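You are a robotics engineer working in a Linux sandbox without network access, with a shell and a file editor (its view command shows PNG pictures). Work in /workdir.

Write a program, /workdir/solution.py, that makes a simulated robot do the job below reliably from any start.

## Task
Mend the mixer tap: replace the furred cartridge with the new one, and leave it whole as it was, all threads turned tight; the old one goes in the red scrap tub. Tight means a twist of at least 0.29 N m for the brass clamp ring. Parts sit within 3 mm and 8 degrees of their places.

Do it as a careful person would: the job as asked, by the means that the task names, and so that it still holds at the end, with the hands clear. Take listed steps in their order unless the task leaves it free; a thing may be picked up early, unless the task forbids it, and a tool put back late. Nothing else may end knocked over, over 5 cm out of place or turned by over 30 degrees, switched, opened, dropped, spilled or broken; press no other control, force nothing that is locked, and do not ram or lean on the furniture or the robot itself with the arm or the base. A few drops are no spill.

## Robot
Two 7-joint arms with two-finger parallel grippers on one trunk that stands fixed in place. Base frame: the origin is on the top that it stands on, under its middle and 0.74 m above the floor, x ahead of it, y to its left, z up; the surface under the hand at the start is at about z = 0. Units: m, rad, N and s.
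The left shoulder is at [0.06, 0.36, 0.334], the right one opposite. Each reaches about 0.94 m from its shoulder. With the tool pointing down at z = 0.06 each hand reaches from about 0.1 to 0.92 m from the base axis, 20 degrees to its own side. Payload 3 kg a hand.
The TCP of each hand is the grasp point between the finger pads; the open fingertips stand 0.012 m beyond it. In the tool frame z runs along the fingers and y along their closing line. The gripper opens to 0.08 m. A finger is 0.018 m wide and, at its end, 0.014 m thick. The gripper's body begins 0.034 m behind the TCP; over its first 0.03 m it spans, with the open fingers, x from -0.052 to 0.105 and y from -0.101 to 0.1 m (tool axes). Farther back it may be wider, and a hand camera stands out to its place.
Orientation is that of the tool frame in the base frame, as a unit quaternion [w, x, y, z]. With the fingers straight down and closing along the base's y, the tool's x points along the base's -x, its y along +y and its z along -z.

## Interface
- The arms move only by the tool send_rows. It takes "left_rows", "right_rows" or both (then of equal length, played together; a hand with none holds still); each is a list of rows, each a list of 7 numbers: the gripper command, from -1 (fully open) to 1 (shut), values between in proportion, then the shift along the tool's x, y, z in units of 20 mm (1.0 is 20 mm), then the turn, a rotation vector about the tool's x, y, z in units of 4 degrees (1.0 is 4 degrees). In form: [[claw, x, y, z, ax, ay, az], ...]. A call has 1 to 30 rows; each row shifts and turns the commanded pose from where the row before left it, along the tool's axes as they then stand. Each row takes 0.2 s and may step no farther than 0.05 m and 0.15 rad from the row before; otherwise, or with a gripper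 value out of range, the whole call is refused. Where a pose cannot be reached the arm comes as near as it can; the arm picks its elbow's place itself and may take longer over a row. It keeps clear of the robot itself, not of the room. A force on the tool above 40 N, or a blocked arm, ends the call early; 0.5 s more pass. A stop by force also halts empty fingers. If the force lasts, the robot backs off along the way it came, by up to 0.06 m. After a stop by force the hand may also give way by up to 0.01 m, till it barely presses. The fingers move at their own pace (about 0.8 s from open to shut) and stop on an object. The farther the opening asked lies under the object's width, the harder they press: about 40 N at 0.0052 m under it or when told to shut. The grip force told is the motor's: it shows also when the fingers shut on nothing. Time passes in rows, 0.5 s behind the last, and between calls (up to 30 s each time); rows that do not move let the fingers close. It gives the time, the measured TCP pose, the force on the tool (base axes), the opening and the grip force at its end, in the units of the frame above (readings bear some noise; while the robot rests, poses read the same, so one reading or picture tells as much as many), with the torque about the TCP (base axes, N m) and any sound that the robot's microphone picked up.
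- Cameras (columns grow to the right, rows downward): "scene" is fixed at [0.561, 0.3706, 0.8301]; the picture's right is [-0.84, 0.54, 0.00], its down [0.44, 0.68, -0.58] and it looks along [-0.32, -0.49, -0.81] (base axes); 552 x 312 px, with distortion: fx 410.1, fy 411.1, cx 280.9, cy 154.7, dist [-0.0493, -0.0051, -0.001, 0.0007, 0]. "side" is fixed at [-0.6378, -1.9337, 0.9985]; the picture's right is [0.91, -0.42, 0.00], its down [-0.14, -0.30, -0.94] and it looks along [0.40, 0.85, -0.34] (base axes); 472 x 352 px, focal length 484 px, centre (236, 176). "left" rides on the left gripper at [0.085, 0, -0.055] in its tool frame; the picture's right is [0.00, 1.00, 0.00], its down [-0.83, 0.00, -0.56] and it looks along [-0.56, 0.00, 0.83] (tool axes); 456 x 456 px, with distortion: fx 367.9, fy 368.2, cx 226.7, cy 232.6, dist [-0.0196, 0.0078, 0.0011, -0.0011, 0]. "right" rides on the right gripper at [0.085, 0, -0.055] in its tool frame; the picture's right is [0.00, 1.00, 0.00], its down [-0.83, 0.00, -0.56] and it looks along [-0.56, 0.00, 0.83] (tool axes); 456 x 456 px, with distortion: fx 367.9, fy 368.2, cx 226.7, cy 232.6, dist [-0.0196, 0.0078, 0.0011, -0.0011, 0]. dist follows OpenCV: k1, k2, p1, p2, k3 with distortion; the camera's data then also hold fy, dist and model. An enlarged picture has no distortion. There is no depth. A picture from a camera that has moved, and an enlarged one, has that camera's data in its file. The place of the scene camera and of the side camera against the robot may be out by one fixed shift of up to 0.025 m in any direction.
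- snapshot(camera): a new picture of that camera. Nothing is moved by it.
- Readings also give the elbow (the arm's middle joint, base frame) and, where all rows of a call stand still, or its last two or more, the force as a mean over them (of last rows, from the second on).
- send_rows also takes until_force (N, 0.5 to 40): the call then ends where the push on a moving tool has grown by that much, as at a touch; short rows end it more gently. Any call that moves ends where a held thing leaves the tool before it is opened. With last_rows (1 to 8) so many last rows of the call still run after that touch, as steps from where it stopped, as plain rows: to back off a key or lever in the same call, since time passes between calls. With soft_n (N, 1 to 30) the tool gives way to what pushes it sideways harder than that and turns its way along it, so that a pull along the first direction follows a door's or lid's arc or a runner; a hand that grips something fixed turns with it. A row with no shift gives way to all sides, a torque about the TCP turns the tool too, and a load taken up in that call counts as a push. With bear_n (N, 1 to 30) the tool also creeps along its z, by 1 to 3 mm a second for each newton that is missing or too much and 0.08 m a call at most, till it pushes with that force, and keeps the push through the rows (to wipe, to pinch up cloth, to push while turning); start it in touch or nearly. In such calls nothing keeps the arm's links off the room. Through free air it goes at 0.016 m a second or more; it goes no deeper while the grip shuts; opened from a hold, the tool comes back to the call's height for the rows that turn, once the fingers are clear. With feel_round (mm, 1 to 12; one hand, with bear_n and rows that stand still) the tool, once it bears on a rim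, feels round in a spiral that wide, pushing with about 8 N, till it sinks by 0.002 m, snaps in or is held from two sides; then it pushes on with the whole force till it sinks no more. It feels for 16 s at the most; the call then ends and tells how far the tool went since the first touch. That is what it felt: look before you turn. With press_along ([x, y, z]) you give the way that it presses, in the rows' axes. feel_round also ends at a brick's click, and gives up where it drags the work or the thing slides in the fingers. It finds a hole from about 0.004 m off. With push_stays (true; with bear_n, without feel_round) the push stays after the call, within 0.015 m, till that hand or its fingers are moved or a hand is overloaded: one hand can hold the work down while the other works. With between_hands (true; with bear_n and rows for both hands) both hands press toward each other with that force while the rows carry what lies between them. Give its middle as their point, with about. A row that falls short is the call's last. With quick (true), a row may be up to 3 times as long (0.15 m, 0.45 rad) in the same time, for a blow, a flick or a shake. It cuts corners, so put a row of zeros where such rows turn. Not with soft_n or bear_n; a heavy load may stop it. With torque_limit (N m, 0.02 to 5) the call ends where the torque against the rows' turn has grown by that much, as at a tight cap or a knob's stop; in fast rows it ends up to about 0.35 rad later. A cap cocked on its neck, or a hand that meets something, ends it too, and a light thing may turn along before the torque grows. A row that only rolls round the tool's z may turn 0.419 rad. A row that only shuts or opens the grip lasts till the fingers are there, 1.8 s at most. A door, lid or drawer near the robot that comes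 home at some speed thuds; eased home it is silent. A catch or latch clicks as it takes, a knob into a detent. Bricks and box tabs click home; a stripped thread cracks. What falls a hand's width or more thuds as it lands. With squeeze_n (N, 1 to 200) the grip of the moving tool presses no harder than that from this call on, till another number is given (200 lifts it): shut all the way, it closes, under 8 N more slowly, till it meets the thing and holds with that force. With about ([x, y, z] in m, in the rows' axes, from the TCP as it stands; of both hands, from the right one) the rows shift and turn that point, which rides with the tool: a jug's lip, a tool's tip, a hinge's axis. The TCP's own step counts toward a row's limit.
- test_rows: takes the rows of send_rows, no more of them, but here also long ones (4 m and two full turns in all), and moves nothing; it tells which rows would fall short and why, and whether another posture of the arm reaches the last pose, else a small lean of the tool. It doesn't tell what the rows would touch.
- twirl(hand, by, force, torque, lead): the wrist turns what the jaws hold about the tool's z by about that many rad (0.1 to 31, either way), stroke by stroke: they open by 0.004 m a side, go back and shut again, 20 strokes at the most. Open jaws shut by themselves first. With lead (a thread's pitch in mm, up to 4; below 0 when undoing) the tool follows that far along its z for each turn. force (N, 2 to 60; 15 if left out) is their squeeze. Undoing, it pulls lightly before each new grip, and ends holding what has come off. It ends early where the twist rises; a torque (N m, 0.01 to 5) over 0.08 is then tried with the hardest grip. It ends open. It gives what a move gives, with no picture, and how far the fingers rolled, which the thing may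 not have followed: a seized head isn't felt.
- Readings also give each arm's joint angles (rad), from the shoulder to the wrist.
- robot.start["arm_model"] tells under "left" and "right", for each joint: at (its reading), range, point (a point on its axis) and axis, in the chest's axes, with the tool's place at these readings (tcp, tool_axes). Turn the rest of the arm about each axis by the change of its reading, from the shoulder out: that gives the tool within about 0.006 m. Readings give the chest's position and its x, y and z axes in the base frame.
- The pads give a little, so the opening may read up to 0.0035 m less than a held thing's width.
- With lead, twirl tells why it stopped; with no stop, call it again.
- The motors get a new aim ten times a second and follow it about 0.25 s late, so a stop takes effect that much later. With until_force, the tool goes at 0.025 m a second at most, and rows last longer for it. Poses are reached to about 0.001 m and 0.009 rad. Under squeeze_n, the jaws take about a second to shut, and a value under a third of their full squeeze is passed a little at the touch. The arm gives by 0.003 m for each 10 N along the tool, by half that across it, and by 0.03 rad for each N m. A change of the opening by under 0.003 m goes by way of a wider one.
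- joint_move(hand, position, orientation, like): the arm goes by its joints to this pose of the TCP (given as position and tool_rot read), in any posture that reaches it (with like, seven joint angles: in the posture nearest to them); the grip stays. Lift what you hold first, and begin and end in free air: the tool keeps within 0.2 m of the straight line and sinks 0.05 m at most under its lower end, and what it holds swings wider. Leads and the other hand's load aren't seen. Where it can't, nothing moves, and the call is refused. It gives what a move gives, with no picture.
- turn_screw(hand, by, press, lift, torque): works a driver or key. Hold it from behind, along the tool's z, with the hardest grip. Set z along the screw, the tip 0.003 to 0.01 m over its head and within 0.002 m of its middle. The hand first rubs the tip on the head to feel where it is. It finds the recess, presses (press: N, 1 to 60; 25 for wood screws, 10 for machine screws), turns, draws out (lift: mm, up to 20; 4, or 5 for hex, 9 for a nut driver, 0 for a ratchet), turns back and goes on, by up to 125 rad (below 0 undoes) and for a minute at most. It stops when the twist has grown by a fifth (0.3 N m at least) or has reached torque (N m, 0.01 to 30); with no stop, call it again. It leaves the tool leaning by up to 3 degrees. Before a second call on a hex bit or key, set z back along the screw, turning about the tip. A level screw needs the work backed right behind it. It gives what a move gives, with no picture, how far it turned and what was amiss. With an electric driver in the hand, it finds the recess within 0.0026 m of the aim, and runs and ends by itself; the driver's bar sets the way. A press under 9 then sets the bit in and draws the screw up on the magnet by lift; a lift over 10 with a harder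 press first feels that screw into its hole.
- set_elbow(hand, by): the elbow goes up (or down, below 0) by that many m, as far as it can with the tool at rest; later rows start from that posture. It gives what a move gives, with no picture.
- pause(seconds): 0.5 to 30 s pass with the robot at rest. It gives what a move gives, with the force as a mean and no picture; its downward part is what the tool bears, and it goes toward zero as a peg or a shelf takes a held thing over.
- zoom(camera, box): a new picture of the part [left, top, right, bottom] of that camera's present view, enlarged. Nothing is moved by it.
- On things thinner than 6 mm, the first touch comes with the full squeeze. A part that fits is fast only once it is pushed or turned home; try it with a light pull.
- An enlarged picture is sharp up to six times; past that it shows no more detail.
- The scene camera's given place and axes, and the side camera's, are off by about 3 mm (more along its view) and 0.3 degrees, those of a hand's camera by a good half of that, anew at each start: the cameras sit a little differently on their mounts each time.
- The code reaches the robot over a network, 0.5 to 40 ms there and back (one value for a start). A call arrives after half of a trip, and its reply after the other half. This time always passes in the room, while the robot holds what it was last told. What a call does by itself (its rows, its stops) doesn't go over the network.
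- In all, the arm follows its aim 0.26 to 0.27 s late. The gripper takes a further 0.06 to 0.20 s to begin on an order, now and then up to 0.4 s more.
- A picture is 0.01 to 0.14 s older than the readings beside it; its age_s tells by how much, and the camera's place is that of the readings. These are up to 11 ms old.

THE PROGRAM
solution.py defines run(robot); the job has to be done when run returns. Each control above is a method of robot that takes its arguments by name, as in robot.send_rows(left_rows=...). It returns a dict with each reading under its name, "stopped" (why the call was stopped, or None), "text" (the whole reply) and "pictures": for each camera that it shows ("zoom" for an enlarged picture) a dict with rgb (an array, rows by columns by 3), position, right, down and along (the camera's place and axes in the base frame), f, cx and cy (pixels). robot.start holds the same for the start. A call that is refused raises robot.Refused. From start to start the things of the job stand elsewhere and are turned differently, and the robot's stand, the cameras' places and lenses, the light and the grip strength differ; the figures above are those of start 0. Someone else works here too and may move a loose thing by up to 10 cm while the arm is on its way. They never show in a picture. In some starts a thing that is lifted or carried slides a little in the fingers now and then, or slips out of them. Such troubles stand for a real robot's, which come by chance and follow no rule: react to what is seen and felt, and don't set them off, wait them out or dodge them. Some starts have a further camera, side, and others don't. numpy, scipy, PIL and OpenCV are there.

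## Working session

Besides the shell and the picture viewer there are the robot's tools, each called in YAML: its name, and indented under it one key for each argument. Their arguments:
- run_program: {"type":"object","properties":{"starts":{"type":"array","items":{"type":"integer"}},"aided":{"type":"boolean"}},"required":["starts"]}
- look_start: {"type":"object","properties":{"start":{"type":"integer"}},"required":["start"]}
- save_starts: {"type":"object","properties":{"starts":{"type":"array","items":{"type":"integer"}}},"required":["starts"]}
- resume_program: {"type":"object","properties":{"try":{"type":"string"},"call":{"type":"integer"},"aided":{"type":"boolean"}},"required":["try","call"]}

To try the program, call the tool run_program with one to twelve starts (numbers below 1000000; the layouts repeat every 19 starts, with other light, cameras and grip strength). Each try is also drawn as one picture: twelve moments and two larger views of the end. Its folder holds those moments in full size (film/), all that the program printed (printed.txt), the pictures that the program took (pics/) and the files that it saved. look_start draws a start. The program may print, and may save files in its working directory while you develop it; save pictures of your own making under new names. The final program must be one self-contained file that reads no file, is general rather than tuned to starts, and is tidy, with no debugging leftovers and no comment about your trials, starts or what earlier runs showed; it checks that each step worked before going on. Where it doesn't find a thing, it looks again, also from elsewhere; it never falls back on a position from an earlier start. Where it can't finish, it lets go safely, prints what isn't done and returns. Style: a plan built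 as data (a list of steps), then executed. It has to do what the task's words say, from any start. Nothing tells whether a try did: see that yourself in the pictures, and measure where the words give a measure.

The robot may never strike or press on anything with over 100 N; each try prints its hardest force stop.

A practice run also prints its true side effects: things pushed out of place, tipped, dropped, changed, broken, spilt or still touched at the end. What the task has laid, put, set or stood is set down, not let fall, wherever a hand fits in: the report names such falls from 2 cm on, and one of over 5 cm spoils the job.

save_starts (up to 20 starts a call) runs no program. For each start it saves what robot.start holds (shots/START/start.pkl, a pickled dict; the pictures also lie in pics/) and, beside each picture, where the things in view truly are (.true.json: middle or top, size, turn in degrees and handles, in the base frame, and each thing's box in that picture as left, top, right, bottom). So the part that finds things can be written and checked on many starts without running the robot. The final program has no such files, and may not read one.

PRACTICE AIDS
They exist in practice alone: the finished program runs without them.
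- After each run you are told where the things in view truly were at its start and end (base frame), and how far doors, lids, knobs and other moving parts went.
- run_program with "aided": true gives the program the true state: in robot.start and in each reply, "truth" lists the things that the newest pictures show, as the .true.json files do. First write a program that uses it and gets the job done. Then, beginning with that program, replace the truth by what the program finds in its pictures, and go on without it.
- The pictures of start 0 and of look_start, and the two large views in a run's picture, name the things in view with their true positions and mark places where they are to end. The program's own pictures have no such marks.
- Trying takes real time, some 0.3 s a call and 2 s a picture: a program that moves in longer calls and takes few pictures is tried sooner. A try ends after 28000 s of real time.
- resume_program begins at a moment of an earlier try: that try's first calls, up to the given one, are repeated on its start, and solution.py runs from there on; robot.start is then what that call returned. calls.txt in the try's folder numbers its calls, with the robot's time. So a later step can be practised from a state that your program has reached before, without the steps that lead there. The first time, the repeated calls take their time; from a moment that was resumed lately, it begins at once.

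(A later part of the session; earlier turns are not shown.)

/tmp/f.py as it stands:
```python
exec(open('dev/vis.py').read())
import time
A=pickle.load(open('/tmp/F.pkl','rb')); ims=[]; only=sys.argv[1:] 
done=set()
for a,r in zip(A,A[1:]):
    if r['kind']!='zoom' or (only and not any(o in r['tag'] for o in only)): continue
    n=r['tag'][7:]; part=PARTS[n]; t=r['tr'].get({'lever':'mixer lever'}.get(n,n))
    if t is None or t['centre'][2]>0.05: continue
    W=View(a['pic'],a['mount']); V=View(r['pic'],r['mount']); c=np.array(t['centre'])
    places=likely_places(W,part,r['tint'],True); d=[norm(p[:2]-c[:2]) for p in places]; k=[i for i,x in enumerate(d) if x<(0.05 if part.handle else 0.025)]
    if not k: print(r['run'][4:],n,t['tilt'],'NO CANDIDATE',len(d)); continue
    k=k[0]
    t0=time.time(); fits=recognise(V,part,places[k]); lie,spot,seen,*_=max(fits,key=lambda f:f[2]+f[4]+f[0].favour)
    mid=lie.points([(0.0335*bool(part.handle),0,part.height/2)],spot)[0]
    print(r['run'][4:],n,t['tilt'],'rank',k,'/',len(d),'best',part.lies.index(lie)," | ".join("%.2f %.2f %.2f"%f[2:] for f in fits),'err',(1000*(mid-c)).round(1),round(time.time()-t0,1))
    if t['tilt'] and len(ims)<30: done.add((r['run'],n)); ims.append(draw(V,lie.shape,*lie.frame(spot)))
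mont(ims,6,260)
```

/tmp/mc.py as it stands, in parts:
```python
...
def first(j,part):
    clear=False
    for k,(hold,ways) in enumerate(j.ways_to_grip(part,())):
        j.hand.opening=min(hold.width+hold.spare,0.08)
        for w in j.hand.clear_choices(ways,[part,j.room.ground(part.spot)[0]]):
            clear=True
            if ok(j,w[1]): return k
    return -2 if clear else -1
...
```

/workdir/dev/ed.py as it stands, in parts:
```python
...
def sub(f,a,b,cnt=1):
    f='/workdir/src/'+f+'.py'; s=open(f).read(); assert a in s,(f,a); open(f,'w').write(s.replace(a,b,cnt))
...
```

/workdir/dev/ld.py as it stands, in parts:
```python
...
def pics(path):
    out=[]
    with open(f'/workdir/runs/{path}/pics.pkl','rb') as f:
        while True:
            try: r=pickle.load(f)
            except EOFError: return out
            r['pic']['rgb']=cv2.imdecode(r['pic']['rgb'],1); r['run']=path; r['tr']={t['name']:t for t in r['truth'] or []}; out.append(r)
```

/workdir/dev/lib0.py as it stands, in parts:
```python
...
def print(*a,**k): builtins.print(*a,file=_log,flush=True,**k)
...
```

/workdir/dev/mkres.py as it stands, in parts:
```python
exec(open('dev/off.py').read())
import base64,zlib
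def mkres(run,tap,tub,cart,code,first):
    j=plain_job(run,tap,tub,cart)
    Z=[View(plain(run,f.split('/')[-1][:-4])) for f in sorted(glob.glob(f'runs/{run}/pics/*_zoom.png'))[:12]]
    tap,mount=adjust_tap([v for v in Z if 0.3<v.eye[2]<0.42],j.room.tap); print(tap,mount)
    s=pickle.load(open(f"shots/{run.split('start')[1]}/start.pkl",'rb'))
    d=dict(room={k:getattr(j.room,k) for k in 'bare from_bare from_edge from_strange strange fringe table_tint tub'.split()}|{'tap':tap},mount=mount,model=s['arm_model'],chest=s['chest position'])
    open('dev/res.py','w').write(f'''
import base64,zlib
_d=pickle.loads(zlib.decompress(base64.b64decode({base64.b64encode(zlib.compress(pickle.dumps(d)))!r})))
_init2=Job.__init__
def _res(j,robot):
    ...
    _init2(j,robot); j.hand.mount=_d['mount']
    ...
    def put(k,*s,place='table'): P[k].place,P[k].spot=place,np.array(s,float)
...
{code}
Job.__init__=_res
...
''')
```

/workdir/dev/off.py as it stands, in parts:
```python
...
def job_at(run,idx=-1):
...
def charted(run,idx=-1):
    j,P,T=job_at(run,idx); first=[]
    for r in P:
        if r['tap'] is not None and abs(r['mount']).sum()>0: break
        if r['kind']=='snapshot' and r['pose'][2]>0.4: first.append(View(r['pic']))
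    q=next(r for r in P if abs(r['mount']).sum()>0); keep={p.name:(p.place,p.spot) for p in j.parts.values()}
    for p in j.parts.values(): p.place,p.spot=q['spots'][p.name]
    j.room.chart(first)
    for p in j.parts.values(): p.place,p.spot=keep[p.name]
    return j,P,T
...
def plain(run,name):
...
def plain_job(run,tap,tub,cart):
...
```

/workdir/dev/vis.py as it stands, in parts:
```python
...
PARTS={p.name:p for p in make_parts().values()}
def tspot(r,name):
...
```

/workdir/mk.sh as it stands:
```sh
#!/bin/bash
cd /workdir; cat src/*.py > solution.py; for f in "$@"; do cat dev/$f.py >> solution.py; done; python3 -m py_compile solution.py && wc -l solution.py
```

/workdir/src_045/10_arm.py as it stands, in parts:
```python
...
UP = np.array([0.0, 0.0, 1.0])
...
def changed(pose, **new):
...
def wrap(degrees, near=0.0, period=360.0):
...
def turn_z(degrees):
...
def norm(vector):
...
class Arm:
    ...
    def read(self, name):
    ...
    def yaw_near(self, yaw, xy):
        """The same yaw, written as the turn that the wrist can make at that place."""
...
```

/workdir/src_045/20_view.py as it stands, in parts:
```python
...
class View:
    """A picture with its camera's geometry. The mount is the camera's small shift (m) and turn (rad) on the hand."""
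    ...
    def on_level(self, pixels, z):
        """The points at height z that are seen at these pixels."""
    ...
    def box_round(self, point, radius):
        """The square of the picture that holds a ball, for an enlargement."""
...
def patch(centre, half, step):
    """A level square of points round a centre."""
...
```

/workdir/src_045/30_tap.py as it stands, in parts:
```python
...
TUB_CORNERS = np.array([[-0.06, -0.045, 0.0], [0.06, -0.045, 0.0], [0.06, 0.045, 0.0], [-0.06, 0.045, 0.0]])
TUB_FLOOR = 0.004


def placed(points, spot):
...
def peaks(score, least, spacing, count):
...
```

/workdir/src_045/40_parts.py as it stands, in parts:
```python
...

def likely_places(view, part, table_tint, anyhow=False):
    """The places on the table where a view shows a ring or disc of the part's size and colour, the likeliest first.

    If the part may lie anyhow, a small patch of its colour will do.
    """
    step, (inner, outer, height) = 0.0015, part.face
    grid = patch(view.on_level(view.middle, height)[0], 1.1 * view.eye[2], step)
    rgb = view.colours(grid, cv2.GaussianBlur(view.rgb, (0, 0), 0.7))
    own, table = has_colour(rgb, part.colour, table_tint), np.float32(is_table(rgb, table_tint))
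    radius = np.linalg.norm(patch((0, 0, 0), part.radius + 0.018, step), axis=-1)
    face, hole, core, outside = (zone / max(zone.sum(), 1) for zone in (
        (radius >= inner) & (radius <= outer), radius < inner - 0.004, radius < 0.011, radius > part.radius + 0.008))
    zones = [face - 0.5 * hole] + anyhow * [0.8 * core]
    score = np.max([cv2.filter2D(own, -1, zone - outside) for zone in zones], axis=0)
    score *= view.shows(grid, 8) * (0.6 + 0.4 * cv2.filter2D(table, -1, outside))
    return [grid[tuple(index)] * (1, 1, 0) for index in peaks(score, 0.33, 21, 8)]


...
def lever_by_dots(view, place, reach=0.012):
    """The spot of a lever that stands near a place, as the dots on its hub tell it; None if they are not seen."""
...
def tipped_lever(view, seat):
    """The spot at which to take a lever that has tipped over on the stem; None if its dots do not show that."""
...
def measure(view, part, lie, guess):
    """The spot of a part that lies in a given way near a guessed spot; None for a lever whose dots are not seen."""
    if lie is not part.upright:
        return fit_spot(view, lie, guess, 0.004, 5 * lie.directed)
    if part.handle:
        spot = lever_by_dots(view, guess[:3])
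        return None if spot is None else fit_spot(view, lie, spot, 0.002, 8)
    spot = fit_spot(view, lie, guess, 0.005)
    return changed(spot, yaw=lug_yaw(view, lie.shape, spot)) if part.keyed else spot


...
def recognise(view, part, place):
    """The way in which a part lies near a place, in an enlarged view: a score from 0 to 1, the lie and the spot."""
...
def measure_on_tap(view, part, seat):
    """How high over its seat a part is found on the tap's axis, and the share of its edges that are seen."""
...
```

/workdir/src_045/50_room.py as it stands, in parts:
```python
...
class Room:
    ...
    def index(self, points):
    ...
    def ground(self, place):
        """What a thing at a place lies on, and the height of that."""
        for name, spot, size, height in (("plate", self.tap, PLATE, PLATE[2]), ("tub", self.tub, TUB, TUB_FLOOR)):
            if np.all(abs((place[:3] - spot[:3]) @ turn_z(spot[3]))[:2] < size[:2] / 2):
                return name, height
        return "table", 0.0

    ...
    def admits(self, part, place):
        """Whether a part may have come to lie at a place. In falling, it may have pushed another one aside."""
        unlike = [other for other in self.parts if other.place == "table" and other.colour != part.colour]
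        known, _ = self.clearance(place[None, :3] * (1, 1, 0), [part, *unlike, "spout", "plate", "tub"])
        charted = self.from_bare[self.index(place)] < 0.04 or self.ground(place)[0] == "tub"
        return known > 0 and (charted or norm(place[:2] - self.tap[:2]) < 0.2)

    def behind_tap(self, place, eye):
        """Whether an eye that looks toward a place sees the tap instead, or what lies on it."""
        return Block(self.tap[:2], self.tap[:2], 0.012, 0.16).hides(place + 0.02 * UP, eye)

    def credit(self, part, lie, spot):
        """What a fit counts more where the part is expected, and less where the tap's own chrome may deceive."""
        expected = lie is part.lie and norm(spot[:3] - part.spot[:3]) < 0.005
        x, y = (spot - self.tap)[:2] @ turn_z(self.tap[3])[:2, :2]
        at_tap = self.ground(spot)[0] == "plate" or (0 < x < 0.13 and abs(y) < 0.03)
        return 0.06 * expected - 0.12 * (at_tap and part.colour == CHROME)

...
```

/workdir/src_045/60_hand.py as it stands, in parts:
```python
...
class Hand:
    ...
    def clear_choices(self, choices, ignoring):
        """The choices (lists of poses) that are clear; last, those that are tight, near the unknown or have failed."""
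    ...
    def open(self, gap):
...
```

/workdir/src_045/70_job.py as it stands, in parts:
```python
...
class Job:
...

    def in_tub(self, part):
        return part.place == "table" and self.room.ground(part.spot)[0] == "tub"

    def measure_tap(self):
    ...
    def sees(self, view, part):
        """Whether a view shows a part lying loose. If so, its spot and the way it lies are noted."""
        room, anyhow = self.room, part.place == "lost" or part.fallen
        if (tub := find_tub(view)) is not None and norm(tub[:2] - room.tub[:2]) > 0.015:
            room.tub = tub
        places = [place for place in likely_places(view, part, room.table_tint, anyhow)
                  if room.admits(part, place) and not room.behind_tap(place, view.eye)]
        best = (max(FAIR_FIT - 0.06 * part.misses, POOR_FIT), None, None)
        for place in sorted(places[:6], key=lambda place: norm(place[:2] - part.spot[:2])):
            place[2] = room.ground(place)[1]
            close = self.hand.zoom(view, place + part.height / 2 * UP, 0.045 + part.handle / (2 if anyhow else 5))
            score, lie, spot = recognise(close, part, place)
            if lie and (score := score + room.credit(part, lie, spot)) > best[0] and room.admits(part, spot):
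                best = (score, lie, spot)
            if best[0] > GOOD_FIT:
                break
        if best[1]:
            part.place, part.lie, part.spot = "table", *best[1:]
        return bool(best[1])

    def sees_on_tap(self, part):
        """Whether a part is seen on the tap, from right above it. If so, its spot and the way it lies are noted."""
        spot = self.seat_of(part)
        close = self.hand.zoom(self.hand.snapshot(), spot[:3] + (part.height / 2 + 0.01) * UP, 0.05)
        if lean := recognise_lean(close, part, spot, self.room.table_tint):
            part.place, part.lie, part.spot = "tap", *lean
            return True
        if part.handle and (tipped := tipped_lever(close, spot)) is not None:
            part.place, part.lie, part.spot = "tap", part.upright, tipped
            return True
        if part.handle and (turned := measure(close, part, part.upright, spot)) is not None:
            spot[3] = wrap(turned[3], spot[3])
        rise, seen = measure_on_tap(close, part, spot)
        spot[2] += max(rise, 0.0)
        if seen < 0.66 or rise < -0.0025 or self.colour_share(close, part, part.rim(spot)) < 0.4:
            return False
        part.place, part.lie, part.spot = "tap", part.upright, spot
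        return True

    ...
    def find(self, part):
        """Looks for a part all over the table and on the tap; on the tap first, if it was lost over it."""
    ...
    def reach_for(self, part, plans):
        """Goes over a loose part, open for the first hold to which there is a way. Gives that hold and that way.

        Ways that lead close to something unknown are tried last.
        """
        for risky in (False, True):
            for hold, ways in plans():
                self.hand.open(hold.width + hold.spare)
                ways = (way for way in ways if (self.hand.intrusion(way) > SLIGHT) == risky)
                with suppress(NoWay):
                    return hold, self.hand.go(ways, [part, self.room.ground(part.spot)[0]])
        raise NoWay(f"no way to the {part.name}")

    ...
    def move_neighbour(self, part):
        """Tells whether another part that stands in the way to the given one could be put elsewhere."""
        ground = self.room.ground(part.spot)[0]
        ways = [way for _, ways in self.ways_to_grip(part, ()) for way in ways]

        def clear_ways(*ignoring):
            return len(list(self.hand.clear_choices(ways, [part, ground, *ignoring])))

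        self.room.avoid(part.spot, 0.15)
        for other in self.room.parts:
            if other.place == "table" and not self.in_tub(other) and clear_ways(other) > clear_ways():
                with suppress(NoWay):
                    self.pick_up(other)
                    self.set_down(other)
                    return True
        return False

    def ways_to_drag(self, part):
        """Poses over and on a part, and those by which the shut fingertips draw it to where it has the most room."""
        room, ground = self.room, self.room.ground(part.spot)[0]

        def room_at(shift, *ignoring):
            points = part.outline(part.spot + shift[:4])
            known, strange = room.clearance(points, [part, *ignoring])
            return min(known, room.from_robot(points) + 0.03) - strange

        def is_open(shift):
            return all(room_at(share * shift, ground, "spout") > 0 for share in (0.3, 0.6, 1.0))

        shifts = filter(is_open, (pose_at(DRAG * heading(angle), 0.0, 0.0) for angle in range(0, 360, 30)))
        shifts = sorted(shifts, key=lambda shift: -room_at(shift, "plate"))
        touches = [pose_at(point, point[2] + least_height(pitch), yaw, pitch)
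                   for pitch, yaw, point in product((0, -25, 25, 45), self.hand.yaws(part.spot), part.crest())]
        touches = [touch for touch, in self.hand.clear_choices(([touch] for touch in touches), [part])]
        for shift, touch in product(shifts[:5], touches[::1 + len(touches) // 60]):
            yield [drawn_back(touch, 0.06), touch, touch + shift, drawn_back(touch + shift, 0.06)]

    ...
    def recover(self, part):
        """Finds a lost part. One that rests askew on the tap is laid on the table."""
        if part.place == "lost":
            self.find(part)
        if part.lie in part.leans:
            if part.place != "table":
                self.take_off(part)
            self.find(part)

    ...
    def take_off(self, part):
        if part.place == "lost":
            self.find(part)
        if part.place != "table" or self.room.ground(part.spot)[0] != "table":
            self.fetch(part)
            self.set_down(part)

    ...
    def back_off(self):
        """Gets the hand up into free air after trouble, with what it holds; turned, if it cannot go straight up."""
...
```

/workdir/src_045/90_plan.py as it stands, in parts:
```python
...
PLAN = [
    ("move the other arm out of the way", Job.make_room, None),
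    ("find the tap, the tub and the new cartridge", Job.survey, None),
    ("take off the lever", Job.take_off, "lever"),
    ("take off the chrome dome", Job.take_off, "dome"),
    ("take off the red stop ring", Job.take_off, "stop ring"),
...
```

```bash
cd /workdir && cat dev/vis.py dev/ld.py dev/ed.py; for r in runs/04[02]_start*; do echo -n "$r "; grep "measure_on_tap \(chrome\|red\)" $r/log.txt | sed 's/.*measure_on_tap//; s/rise.*true//' | tr '\n' ' '; echo; done
```

```text
import sys; sys.path.insert(0,'/workdir/dev'); from ld import *; G=load(); globals().update(G)
from PIL import Image
np.set_printoptions(precision=2,suppress=True,linewidth=170)
PARTS={p.name:p for p in make_parts().values()}
def tspot(r,name):
    t=r['tr'].get({'lever':'mixer lever'}.get(name,name))
    if t is None: return None
    yaw=t['yaw']-90; c=np.array(t['centre'][:2])
    if name=='lever': c=c-0.0335*heading(yaw)
    if 'cartridge' in name: c=c-0.0015*heading(yaw)
    return np.r_[c,t['foot_top_z'][0],yaw]
def draw(view,shape,turn,origin,hidden=None,sc=1,col=(0,255,0)):
    im=cv2.resize(view.rgb.astype(np.uint8),None,fx=sc,fy=sc,interpolation=cv2.INTER_CUBIC); P=shape.edges((view.eye-origin)@turn)[0]@turn.T+origin
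    for u in (view.project(P)+0.5)*sc-0.5: cv2.circle(im,tuple(np.int32(np.round(u*16))),12,col,-1,cv2.LINE_AA,4)
    return im
def mont(ims,cols,size=None):
    if size: ims=[cv2.resize(i,(size,size),interpolation=cv2.INTER_AREA) for i in ims]
    ims=ims+[0*ims[0]]*(-len(ims)%cols)
    Image.fromarray(np.vstack([np.hstack(ims[k:k+cols]) for k in range(0,len(ims),cols)])).save('/tmp/m.png')
import pickle,glob,os
def load(*names):
    src=''.join(open(f).read() for f in sorted(glob.glob('/workdir/src/*.py')))
    g={'__name__':'sol'}; import sys,types
    m=types.ModuleType('sol'); sys.modules['sol']=m; exec(compile(src,'sol','exec'),m.__dict__); return m.__dict__
def d14(s): return pickle.load(open(f'/workdir/runs/014_start{s}/data.pkl','rb'))
S14=(0,1,2,4,5,11,12,17)
import cv2,numpy as np
def pics(path):
    out=[]
    with open(f'/workdir/runs/{path}/pics.pkl','rb') as f:
        while True:
            try: r=pickle.load(f)
            except EOFError: return out
            r['pic']['rgb']=cv2.imdecode(r['pic']['rgb'],1); r['run']=path; r['tr']={t['name']:t for t in r['truth'] or []}; out.append(r)
import re
def sub(f,a,b,cnt=1):
    f='/workdir/src/'+f+'.py'; s=open(f).read(); assert a in s,(f,a); open(f,'w').write(s.replace(a,b,cnt))
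def subdef(f,name,new):
    f='/workdir/src/'+f+'.py'; s=open(f).read(); m=re.search(r'^( *)def '+name+r'\(',s,re.M); assert m,(f,name)
    i=m.start(); ind=m.group(1)
    m2=re.compile(r'\n\n+(?='+ind+r'(?:def |@|# ---|class )|\S)|\n*\Z').search(s,i)
    new=new.strip('\n')
    open(f,'w').write(s[:i]+new+s[m2.start():] if new else s[:i]+s[m2.end():])
runs/040_start44  red stop ring  (array([ 0.061, -0.2  ,  0.121,  0.   ]), 0)  chrome dome  (array([ 0.06 , -0.2  ,  0.103,  0.   ]), 0) 
runs/040_start45  red stop ring  (array([   0.34 ,    0.   ,    0.121, -180.   ]), 0)  chrome dome  (array([   0.34 ,    0.   ,    0.103, -180.   ]), 0) 
runs/040_start46  red stop ring  (array([ 0.011, -0.15 ,  0.121,  0.   ]), 0)  chrome dome  (array([ 0.01 , -0.15 ,  0.103,  0.   ]), 0) 
runs/040_start48  red stop ring  (array([   0.339,    0.001,    0.121, -180.   ]), 0)  chrome dome  (array([   0.34 ,    0.   ,    0.103, -179.   ]), 0) 
runs/040_start49  red stop ring  (array([ 0.01 , -0.15 ,  0.121,  0.   ]), 0)  chrome dome  (array([ 0.01 , -0.15 ,  0.103, -1.   ]), 0) 
runs/040_start50  red stop ring  (array([   0.34 ,    0.   ,    0.121, -179.   ]), 0)  chrome dome  (array([   0.34 ,    0.   ,    0.103, -172.   ]), 0) 
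runs/040_start51  red stop ring  (array([   0.34 ,   -0.001,    0.121, -179.   ]), 0)  chrome dome  (array([   0.34 ,    0.   ,    0.103, -173.   ]), 0) 
runs/040_start52  red stop ring  (array([   0.34 ,    0.001,    0.121, -180.   ]), 0)  chrome dome  (array([   0.34 ,    0.   ,    0.103, -179.   ]), 0) 
runs/040_start53  red stop ring  (array([   0.34 ,    0.   ,    0.121, -180.   ]), 0)  chrome dome  (array([   0.34 ,    0.   ,    0.103, -178.   ]), 0) 
runs/040_start54  red stop ring  (array([   0.34 ,    0.   ,    0.121, -180.   ]), 0)  chrome dome  (array([   0.34 ,    0.   ,    0.103, -176.   ]), 0) 
runs/040_start57  red stop ring  (array([   0.34 ,    0.   ,    0.121, -163.   ]), 0)  chrome dome  (array([   0.34 ,    0.   ,    0.103, -180.   ]), 0) 
runs/040_start58  red stop ring  (array([ 0.06 , -0.2  ,  0.121,  0.   ]), 0)  chrome dome  (array([ 0.06 , -0.2  ,  0.103,  0.   ]), 0) 
runs/042_start62  red stop ring  (array([   0.34 ,    0.1  ,    0.121, -197.   ]), 0)  chrome dome  (array([   0.34 ,    0.1  ,    0.103, -187.   ]), 0) 
runs/042_start66  red stop ring  (array([   0.339,    0.   ,    0.121, -179.   ]), 0)  chrome dome  (array([   0.34 ,    0.   ,    0.103, -180.   ]), 0) 
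runs/042_start71  red stop ring  (array([   0.341,    0.   ,    0.121, -179.   ]), 0)  chrome dome  (array([   0.34 ,    0.   ,    0.103, -180.   ]), 0) 
runs/042_start72  red stop ring  (array([   0.34 ,    0.   ,    0.121, -180.   ]), 0)  chrome dome  (array([   0.34 ,    0.   ,    0.103, -179.   ]), 0) 
runs/042_start73  red stop ring  (array([   0.34 ,    0.   ,    0.121, -180.   ]), 0)  chrome dome  (array([   0.34 ,    0.   ,    0.103, -177.   ]), 0) 
runs/042_start74  red stop ring  (array([   0.289,    0.15 ,    0.121, -180.   ]), 0)  chrome dome  (array([   0.29 ,    0.15 ,    0.103, -180.   ]), 0) 
runs/042_start75  red stop ring  (array([   0.341,    0.001,    0.121, -180.   ]), 0)  chrome dome  (array([   0.34 ,    0.   ,    0.103, -180.   ]), 0) 
runs/042_start76  red stop ring  (array([   0.34 ,    0.   ,    0.121, -180.   ]), 0)  chrome dome  (array([   0.34 ,    0.   ,    0.103, -179.   ]), 0) 
runs/042_start77  red stop ring  (array([ 0.059, -0.2  ,  0.121, -1.   ]), 0)  chrome dome  (array([ 0.06 , -0.2  ,  0.103, -1.   ]), 0) 
runs/042_start78  red stop ring  (array([ 0.01 , -0.151,  0.121, -1.   ]), 0)  chrome dome  (array([ 0.01 , -0.15 ,  0.103,  0.   ]), 0) 
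runs/042_start79  red stop ring  (array([   0.34 ,    0.   ,    0.121, -180.   ]), 0)  chrome dome  (array([   0.34 ,    0.   ,    0.103, -179.   ]), 0) 
runs/042_start80  red stop ring  (array([ 0.009, -0.2  ,  0.121,  0.   ]), 0)  chrome dome  (array([ 0.01 , -0.2  ,  0.103,  2.   ]), 0) 
```

```bash
cd /workdir && for r in 040_start50 040_start51 040_start54 042_start62 042_start73 040_start57; do echo "== $r"; grep "\(measure_in_hand\|recognise\|measure_on_tap\|MOVED\) \(chrome\|red stop\)" runs/$r/log.txt | sed 's/at \[.*true/ true/' | cut -c1-170; done
```

```text
== 040_start50
[73 84s] measure_in_hand chrome dome shift [-2.3  0.   0.6] seen 0.73 true [-0.3  0.2 -0.1] 0.1 tilt 0
[93 111s] measure_in_hand red stop ring shift [-0.3  0.  -0.2] seen 1.0 true [-0.5  0.3 -0.2] 0.5 tilt 0
[400 491s] recognise red stop ring  true [0.44, 0.24, 0.005] (array([   0.44,    0.24,    0.  , -155.  ]), 0)
[413 504s] measure_in_hand red stop ring shift [ 0.   0.  -0.1] seen 0.97 true [-0.2 -0.5 -0.2] 0.1 tilt 0
[424 522s] measure_on_tap red stop ring rise 0.3 seen 0.83 true (array([   0.34 ,    0.   ,    0.121, -179.   ]), 0)
[431 528s] recognise chrome dome  true [0.381, -0.179, 0.017] (array([   0.381,   -0.179,    0.   , -197.   ]), 0)
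[442 541s] measure_in_hand chrome dome shift [ 1.8  0.  -1.1] seen 0.85 true [-0.7 -0.2 -0. ] -0.1 tilt 0
[460 569s] measure_in_hand chrome dome shift [-0.6  0.  -1.6] seen 0.69 true [-1.4 -0.3  6.2] 6.2 tilt 11
[473 581s] measure_on_tap chrome dome rise 1.0 seen 0.89 true (array([   0.34 ,    0.   ,    0.103, -172.   ]), 0)
== 040_start51
[74 83s] measure_in_hand chrome dome shift [ 0.   0.  -0.2] seen 0.82 true [-0.2  0.3  0. ] 0.2 tilt 0
[98 111s] measure_in_hand red stop ring shift [-0.1  0.   0. ] seen 0.99 true [-0.5 -0.4  0.5] -0.1 tilt 0
[406 496s] recognise red stop ring  true [0.461, 0.02, 0.005] (array([   0.461,    0.02 ,    0.   , -158.   ]), 0)
[407 498s] MOVED red stop ring [0.461, 0.02, 0.005] -> [0.491, -0.07, 0.005] -67.0 tilt 0
[421 515s] recognise red stop ring  true [0.491, -0.07, 0.005] (array([   0.491,   -0.07 ,    0.   , -157.   ]), 0)
[432 526s] recognise red stop ring  true [0.491, -0.07, 0.005] (array([   0.491,   -0.07 ,    0.   , -157.   ]), 0)
[443 538s] measure_in_hand red stop ring shift [-0.1  0.  -0.3] seen 0.99 true [-0.3 -0.3 -0.5] 0.9 tilt 0
[456 557s] measure_on_tap red stop ring rise 0.9 seen 0.81 true (array([   0.34 ,   -0.001,    0.121, -179.   ]), 0)
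[463 562s] recognise chrome dome  true [0.379, -0.16, 0.017] (array([   0.379,   -0.16 ,    0.   , -196.   ]), 0)
[475 576s] measure_in_hand chrome dome shift [ 2.8  0.  -0.7] seen 0.85 true [0.8 0.  1. ] 0.8 tilt 0
[485 590s] measure_in_hand chrome dome shift [-0.9  0.   0.1] seen 0.86 true [-2.8  0.3  1.8] 0.8 tilt 0
[495 599s] measure_in_hand chrome dome shift [-0.6  0.  -0. ] seen 0.85 true [-3.  -0.2  1.7] 0.4 tilt 1
[509 615s] measure_in_hand chrome dome shift [-2.4  0.  10.1] seen 0.67 true [-2.7  0.2  7.3] 3.5 tilt 11
[523 629s] measure_on_tap chrome dome rise 1.3 seen 0.9 true (array([   0.34 ,    0.   ,    0.103, -173.   ]), 0)
== 040_start54
[72 84s] measure_in_hand chrome dome shift [ 1.6  0.  -0.4] seen 0.86 true [-0.3 -0.2  0.3] 0.2 tilt 0
[97 114s] measure_in_hand red stop ring shift [ 0.2  0.  -0.1] seen 1.0 true [ 0.1  0.6 -0.7] 0.2 tilt 0
[481 536s] recognise red stop ring  true [0.32, 0.14, 0.005] (array([   0.32,    0.14,    0.  , -178.  ]), 0)
[492 548s] measure_in_hand red stop ring shift [-0.4  0.   0.5] seen 0.94 true [-0.1  0.4  0.3] -0.2 tilt 0
[503 565s] measure_on_tap red stop ring rise 0.1 seen 0.84 true (array([   0.34 ,    0.   ,    0.121, -180.   ]), 0)
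[510 570s] recognise chrome dome  true [0.199, -0.08, 0.017] (array([   0.199,   -0.08 ,    0.   , -210.   ]), 0)
[522 583s] measure_in_hand chrome dome shift [-2.1  0.   1.6] seen 0.83 true [ 0.3 -0.1  0.1] 3.2 tilt 1
[533 602s] measure_on_tap chrome dome rise 0.6 seen 0.92 true (array([   0.34 ,    0.   ,    0.103, -176.   ]), 0)
== 042_start62
[75 90s] measure_in_hand chrome dome shift [ 1.8  0.  -0.8] seen 0.91 true [-0.2  0.  -0.3] -0.5 tilt 0
[98 123s] measure_in_hand red stop ring shift [ 0.8  0.  -0.8] seen 0.99 true [ 0.5 -0.3 -0.6] -0.6 tilt 0
[414 530s] recognise red stop ring  true [0.519, 0.48, 0.005] (array([   0.519,    0.48 ,    0.   , -133.   ]), 0)
[428 547s] measure_in_hand red stop ring shift [ 0.7  0.  -0.3] seen 0.99 true [ 0.  -0.5 -0.1] -0.5 tilt 0
[440 566s] measure_on_tap red stop ring rise 0.5 seen 0.84 true (array([   0.34 ,    0.1  ,    0.121, -197.   ]), 0)
[447 572s] recognise chrome dome  true [0.379, -0.18, 0.017] (array([   0.379,   -0.18 ,    0.   , -207.   ]), 0)
[459 587s] measure_in_hand chrome dome shift [ 1.7  0.  -1.1] seen 0.87 true [ 0.1  0.1 -0.1] -5.1 tilt 0
[473 608s] measure_on_tap chrome dome rise 0.8 seen 0.9 true (array([   0.34 ,    0.1  ,    0.103, -187.   ]), 0)
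== 042_start73
[71 84s] measure_in_hand chrome dome shift [ 0.6  0.  -0.3] seen 0.84 true [-0.6 -0.1  0.4] 3.0 tilt 0
[91 110s] measure_in_hand red stop ring shift [ 0.1  0.  -0.4] seen 0.98 true [-0.2 -0.1 -0.3] 0.3 tilt 0
[700 683s] recognise red stop ring  true [0.321, 0.14, 0.005] (array([   0.321,    0.14 ,    0.   , -178.   ]), 0)
[712 696s] measure_in_hand red stop ring shift [-0.3  0.   0.7] seen 0.96 true [-1.2 -0.2  0.5] 0.5 tilt 1
[725 714s] measure_on_tap red stop ring rise 0.0 seen 0.85 true (array([   0.34 ,    0.   ,    0.121, -180.   ]), 0)
[732 720s] recognise chrome dome  true [0.201, -0.081, 0.017] (array([   0.201,   -0.081,    0.   , -207.   ]), 0)
[743 733s] measure_in_hand chrome dome shift [ 1.9  0.  -0.8] seen 0.84 true [-0.5 -0.6 -0.1] 2.8 tilt 0
[757 754s] measure_on_tap chrome dome rise 0.6 seen 0.91 true (array([   0.34 ,    0.   ,    0.103, -177.   ]), 0)
== 040_start57
[78 85s] measure_in_hand chrome dome shift [-2.3  0.   1.4] seen 0.83 true [-0.  -0.3  1. ] 0.2 tilt 0
[106 125s] recognise red stop ring  true [0.364, -0.141, 0.005] (array([   0.364,   -0.141,    0.   , -141.   ]), 0)
[419 507s] recognise red stop ring  true [0.364, -0.141, 0.005] (array([   0.364,   -0.141,    0.   , -141.   ]), 0)
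[433 520s] measure_in_hand red stop ring shift [ 0.6  0.  -1.1] seen 1.0 true [-0.   0.   0.2] 16.9 tilt 0
[446 539s] measure_on_tap red stop ring rise 0.1 seen 0.83 true (array([   0.34 ,    0.   ,    0.121, -163.   ]), 0)
[453 545s] recognise chrome dome  true [0.44, 0.24, 0.017] (array([   0.44,    0.24,    0.  , -155.  ]), 0)
[465 559s] measure_in_hand chrome dome shift [-0.6  0.  -0.5] seen 0.82 true [ 0.3 -0.1  0. ] -0.4 tilt 0
[477 579s] measure_on_tap chrome dome rise 0.8 seen 0.9 true (array([   0.34 ,    0.   ,    0.103, -180.   ]), 0)
```

```bash
cd /workdir && cat > /tmp/t1.py <<'EOF'
exec(open('dev/off.py').read())
L=PARTS['lever']; n=0
for run in sorted(glob.glob('runs/03[4-9]_*/pics.pkl')+glob.glob('runs/04*_*/pics.pkl')):
    run=run.split('/')[1]
    for r in pics(run):
        if r['kind']=='zoom' and r['tag']=='sees_on_tap lever':
            v=View(r['pic'],r['mount']); seat=r['tap']+(0,0,L.seat,0); t=tspot(r,'lever'); tl=r['tr'].get('mixer lever',{}).get('tilt')
            f=[lever_by_dots(v,seat[:3]+(0,0,z)) is not None for z in (0,0.012)]
            ok=t is not None and norm(t[:3]-seat[:3])<0.003
            n+=1
            if not (ok and f[0]): print(run,r['n'],f,None if t is None else (t-seat)*(1000,1000,1000,1),tl,np.round(measure_on_tap(v,L,seat),4),tipped_lever(v,seat) is not None)
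print(n)
EOF
time python3 /tmp/t1.py
```

```text
036_start39 718 [True, True] [ 1.02  0.81 -6.54  1.  ] 5 [0.   0.71] False
038_start9 674 [True, True] [ -0.61   0.23 -12.05   0.11] 10 [0.   0.77] False
038_start9 740 [True, True] [-0.61  0.81 -7.05  1.11] 5 [-0.    0.85] False
039_start26 51 [False, False] [ -6.88  -1.19 -61.3   -7.96] 62 [-0.    0.72] True
039_start26 121 [False, False] [ -6.88  -1.19 -61.3   -7.96] 62 [-0.01  0.7 ] True
039_start26 192 [False, False] [ -6.88  -1.19 -61.3   -7.96] 62 [-0.01  0.75] True
54
real	0m20.140s
user	0m21.449s
sys	0m0.948s
```

```bash
cd /workdir && cat > /tmp/e1.py <<'EOF'
exec(open('dev/ed.py').read())
sub('30_tap','TUB_FLOOR = 0.004\n','TUB_FLOOR = 0.004\nSPOUT_TOP = 0.094\n')
sub('40_parts','''def likely_places(view, part, table_tint, anyhow=False):
    """The places on the table where a view shows a ring or disc of the part's size and colour, the likeliest first.
''','''def likely_places(view, part, table_tint, anyhow=False, level=0.0):
    """The places on a level where a view shows a ring or disc of the part's size and colour, the likeliest first.
''')
sub('40_parts','grid = patch(view.on_level(view.middle, height)[0], 1.1 * view.eye[2], step)','grid = patch(view.on_level(view.middle, level + height)[0], 1.1 * view.eye[2], step)')
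sub('40_parts','return [grid[tuple(index)] * (1, 1, 0) for index in peaks(score, 0.33, 21, 8)]','return [changed(grid[tuple(index)], z=level) for index in peaks(score, 0.33, 21, 8)]')
EOF
python3 /tmp/e1.py; cat > /tmp/t2.py <<'EOF'
exec(open('dev/off.py').read())
np.set_printoptions(precision=3)
run='045_start87'
j=plain_job(run,[.01,-.15,0,0],[.295,.01,0,-84],[.113,.078,0,0]); L=j.parts['lever']; L.spot=np.array([.02,-.15,0,0.])
def crop(v,p,rad):
    b=v.box_round(p,rad); k=456/(b[2]-b[0]); d=dict(v.picture)
    d['rgb']=cv2.resize(v.rgb[b[1]:b[3],b[0]:b[2]],None,fx=k,fy=k,interpolation=cv2.INTER_CUBIC); d['f']*=k; d['fy']*=k; d['cx']=(d['cx']-b[0])*k; d['cy']=(d['cy']-b[1])*k
    return View(d)
for n in ('058','133','146','157','160','171','181','232','244','254','257','266'):
    v=View(plain(run,n+'_left'))
    P=[p for p in likely_places(v,L,j.room.table_tint,True,SPOUT_TOP) if abs(p[1]+.15)<0.03 and 0.01<p[0]<0.16]
    print(n,v.eye,P)
    for p in P:
        if p[0]>0.045:
            s,lie,spot=recognise(crop(v,p+0.017*UP,0.09),L,p); print('    ',round(s,2),L.lies.index(lie),spot)
EOF
python3 /tmp/t2.py
```

```text
058 [ 0.095 -0.15   0.256] [array([ 0.062, -0.17 ,  0.094]), array([ 0.088, -0.153,  0.094])]
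     0.43 0 [ 0.063 -0.159  0.094  1.81 ]
     0.18 3 [  0.027  -0.114   0.094 -98.733]
133 [ 0.026 -0.091  0.36 ] [array([ 0.098, -0.15 ,  0.094]), array([ 0.147, -0.16 ,  0.094])]
     0.62 0 [ 0.063 -0.157  0.094 -0.942]
     0.27 1 [  0.085  -0.16    0.094 -93.5  ]
146 [ 0.067 -0.12   0.42 ] [array([ 0.108, -0.153,  0.094]), array([ 0.143, -0.161,  0.094])]
     0.64 0 [ 0.062 -0.159  0.094  0.972]
     0.29 2 [  0.099  -0.148   0.094 -86.2  ]
157 [0.42 0.36 0.58] []
160 [0.329 0.12  0.58 ] []
171 [ 0.21 -0.08  0.58] [array([ 0.136, -0.158,  0.094])]
     0.27 1 [ 0.084 -0.155  0.094  1.011]
181 [ 0.28 -0.16  0.52] [array([ 0.116, -0.152,  0.094])]
     0.59 0 [ 0.063 -0.157  0.094  0.041]
232 [ 0.024 -0.093  0.361] [array([ 0.097, -0.15 ,  0.094]), array([ 0.148, -0.161,  0.094])]
     0.63 0 [ 0.063 -0.157  0.094 -0.938]
     0.29 1 [  0.085  -0.161   0.094 -93.361]
244 [ 0.066 -0.119  0.42 ] [array([ 0.107, -0.152,  0.094]), array([ 0.142, -0.159,  0.094])]
     0.65 0 [ 0.062 -0.159  0.094  1.129]
     0.27 2 [  0.099  -0.147   0.094 -86.989]
254 [0.419 0.36  0.58 ] []
257 [0.329 0.12  0.58 ] []
266 [ 0.21 -0.08  0.58] [array([ 0.136, -0.158,  0.094])]
     0.51 0 [ 0.063 -0.158  0.094 -1.254]
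```

```bash
cd /workdir && cat > /tmp/e2.py <<'EOF'
exec(open('dev/ed.py').read())
sub('50_room','''        """What a thing at a place lies on, and the height of that."""
''','''        """What a thing at a place lies on, and the height of that."""
        if place[2] >= SPOUT_TOP:
            return "spout", SPOUT_TOP
''')
sub('50_room','''        unlike = [other for''','''        if place[2] >= SPOUT_TOP and not self.at_spout(place):
            return False
        unlike = [other for''')
sub('50_room','''    def behind_tap(self''','''    def at_spout(self, place):
        along, across = (place[:2] - self.tap[:2]) @ turn_z(self.tap[3])[:2, :2]
        return 0 < along < 0.13 and abs(across) < 0.03

    def behind_tap(self''')
sub('50_room','''        x, y = (spot - self.tap)[:2] @ turn_z(self.tap[3])[:2, :2]
        at_tap = self.ground(spot)[0] == "plate" or (0 < x < 0.13 and abs(y) < 0.03)
''','''        at_tap = self.ground(spot)[0] == "plate" or self.at_spout(spot)
''')
sub('70_job','''    def in_tub(self, part):
        return part.place == "table" and self.room.ground(part.spot)[0] == "tub"
''','''    def ground_of(self, part):
        """What a loose part lies on; None for one that is not loose."""
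        return self.room.ground(part.spot)[0] if part.place == "table" else None

    def in_tub(self, part):
        return self.ground_of(part) == "tub"
''')
sub('70_job','''        places = [place for place in likely_places(view, part, room.table_tint, anyhow)
                  if room.admits(part, place) and not room.behind_tap(place, view.eye)]
''','''        places = []
        for level in (0.0, SPOUT_TOP) if anyhow else (0.0,):
            places += [place for place in likely_places(view, part, room.table_tint, anyhow, level)
                       if room.admits(part, place) and not room.behind_tap(place, view.eye)][:6]
''')
sub('70_job','''        room, anyhow = self.room, part.place == "lost" or part.fallen
''','''        room, anyhow = self.room, part.place == "lost" or part.fallen or self.ground_of(part) == "spout"
''')
sub('70_job','for place in sorted(places[:6], key','for place in sorted(places, key')
sub('70_job','''        if part.handle and (turned := measure(close, part, part.upright, spot)) is not None:
            spot[3] = wrap(turned[3], spot[3])
''','''        if part.handle:
            fits = (measure(close, part, part.upright, spot + (0, 0, rise, 0)) for rise in (0.0, 0.012))
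            if (turned := next((fit for fit in fits if fit is not None), None)) is None:
                return False
            spot[3] = wrap(turned[3], spot[3])
''')
sub('70_job','''        if part.place != "table" or self.room.ground(part.spot)[0] != "table":
''','''        if self.ground_of(part) != "table":
''')
sub('70_job','''One that rests askew on the tap is laid on the table."""
        if part.place == "lost":
            self.find(part)
''','''One that rests on the spout, or askew in the tap, is laid on the table."""
        if part.place == "lost":
            self.find(part)
        if self.ground_of(part) == "spout":
            self.take_off(part)
''')
sub('70_job','[part, self.room.ground(part.spot)[0]])','[part, self.ground_of(part)])')
sub('70_job','''        ground = self.room.ground(part.spot)[0]
        ways = [way''','''        ways = [way''')
sub('70_job','''clear_choices(ways, [part, ground, *ignoring])''','''clear_choices(ways, [part, self.ground_of(part), *ignoring])''')
sub('70_job','room, ground = self.room, self.room.ground(part.spot)[0]','room, ground = self.room, self.ground_of(part)')
EOF
python3 /tmp/e2.py; grep -n "ground(" src/*.py
cat > /tmp/t3.py <<'EOF'
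exec(open('dev/off.py').read())
def crop(v,p,rad):
    b=v.box_round(p,rad); k=456/(b[2]-b[0]); d=dict(v.picture)
    d['rgb']=cv2.resize(v.rgb[b[1]:b[3],b[0]:b[2]],None,fx=k,fy=k,interpolation=cv2.INTER_CUBIC); d['f']*=k; d['fy']*=k; d['cx']=(d['cx']-b[0])*k; d['cy']=(d['cy']-b[1])*k
    return View(d)
import time; t0=time.time(); S={}
for run in sorted(glob.glob('runs/042_*/pics.pkl')):
    run=run.split('/')[1]; j,P,T=job_at(run); k=0
    for r in P:
        if r['kind']=='snapshot' and r['tap'] is not None and r['pose'][2]>0.25 and r['spots']['lever'][0]=='table' and k<2:
            v=View(r['pic'],r['mount']); k+=1
            for name,p in j.parts.items():
                for pl in likely_places(v,p,r['tint'],True,SPOUT_TOP):
                    if j.room.admits(p,pl) and not j.room.behind_tap(pl,v.eye):
                        s,lie,spot=recognise(crop(v,pl+p.height/2*UP,0.045+p.handle/2),p,pl)
                        if lie and j.room.admits(p,spot): S.setdefault(name,[]).append((round(float(s),2),p.lies.index(lie),run[-2:],r['n']))
for k,v in S.items(): print(k,len(v),sorted(v)[::-1][:5])
print(time.time()-t0)
EOF
python3 /tmp/t3.py
```

```text
src/50_room.py:136:    def ground(self, place):
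src/50_room.py:161:        charted = self.from_bare[self.index(place)] < 0.04 or self.ground(place)[0] == "tub"
src/50_room.py:175:        at_tap = self.ground(spot)[0] == "plate" or self.at_spout(spot)
src/70_job.py:80:        return self.room.ground(part.spot)[0] if part.place == "table" else None
src/70_job.py:111:            place[2] = room.ground(place)[1]
src/70_job.py:383:                known, strange = self.room.clearance(self.hand.points(way), [part, self.room.ground(spot)[0]])
15.79476809501648
```

```bash
cd /workdir && sed -i "s/            v=View(r\['pic'\],r\['mount'\]); k+=1/            v=View(r['pic'],r['mount']); k+=0.5\n            for p in j.parts.values(): p.place,p.spot=r['spots'][p.name]/" /tmp/t3.py && sed -i "s/if lie and j.room.admits(p,spot): /if lie: /" /tmp/t3.py && python3 /tmp/t3.py
```

```text
lever 4 [(0.37, 2, '62', 232), (0.32, 3, '78', 218), (0.27, 3, '80', 254), (0.26, 3, '62', 232)]
dome 4 [(0.22, 2, '78', 218), (0.22, 2, '62', 232), (0.21, 2, '62', 232), (0.15, 2, '80', 254)]
46.512451171875
```

save_starts:
  starts: [87]

```text
shots/87: start.pkl, pics/000_scene.true.json, pics/000_right.true.json, pics/000_left.true.json, pics/000_side.true.json
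```

```bash
cd /workdir && cat > /tmp/m87.py <<'EOF'
exec(open('dev/mkres.py').read().replace("*_zoom.png'))[:12]","*_zoom.png'))[:5]"))
code='''    put('lever',.012,-.15,0,0,place='lost'); j.arm.aim[3]=j.arm.yaw_near(j.arm.aim[3],j.arm.aim); j.lever_yaw=-180.0; j.hand.opening=0.042; j.back_off()
'''
mkres('045_start87',[.01,-.15,0,0],[.295,.01,0,-84],[.113,.078,0,0],code,"[PLAN[2],PLAN[13],PLAN[14]]")
EOF
python3 /tmp/m87.py && ./mk.sh trace res
```

```text
[ 0.01 -0.15  0.    0.07] [-0. -0.  0. -0. -0. -0.]
2246 solution.py
```

resume_program:
  try: "045_start87"
  call: 46
  aided: true

```text
start 87: the program ran to its end; ended at 229 s after 125 calls; force stops 0; side effects: none; picture: runs/047_start87/film.png
truly, at the start (base frame, m): new cartridge middle [0.113, 0.078, 0.036], turned -152.0 degrees; chrome dome middle [0.01, -0.15, 0.12], turned 90.0 degrees; mixer lever middle [0.043, -0.15, 0.155], turned 90.0 degrees; red scrap tub top [0.295, 0.01, 0.004], turned -84.0 degrees
truly, at the end (base frame, m): new cartridge middle [0.113, 0.078, 0.036], turned -152.0 degrees; chrome dome middle [0.01, -0.15, 0.12], turned 90.0 degrees; mixer lever middle [0.043, -0.15, 0.155], turned 90.0 degrees; red scrap tub top [0.295, 0.01, 0.004], turned -84.0 degrees; leaflet middle [-0.2, -0.142, 0.133], turned 78.0 degrees; red scrap tub middle [0.295, 0.01, 0.02], turned 96.0 degrees
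The tap is mended.
```

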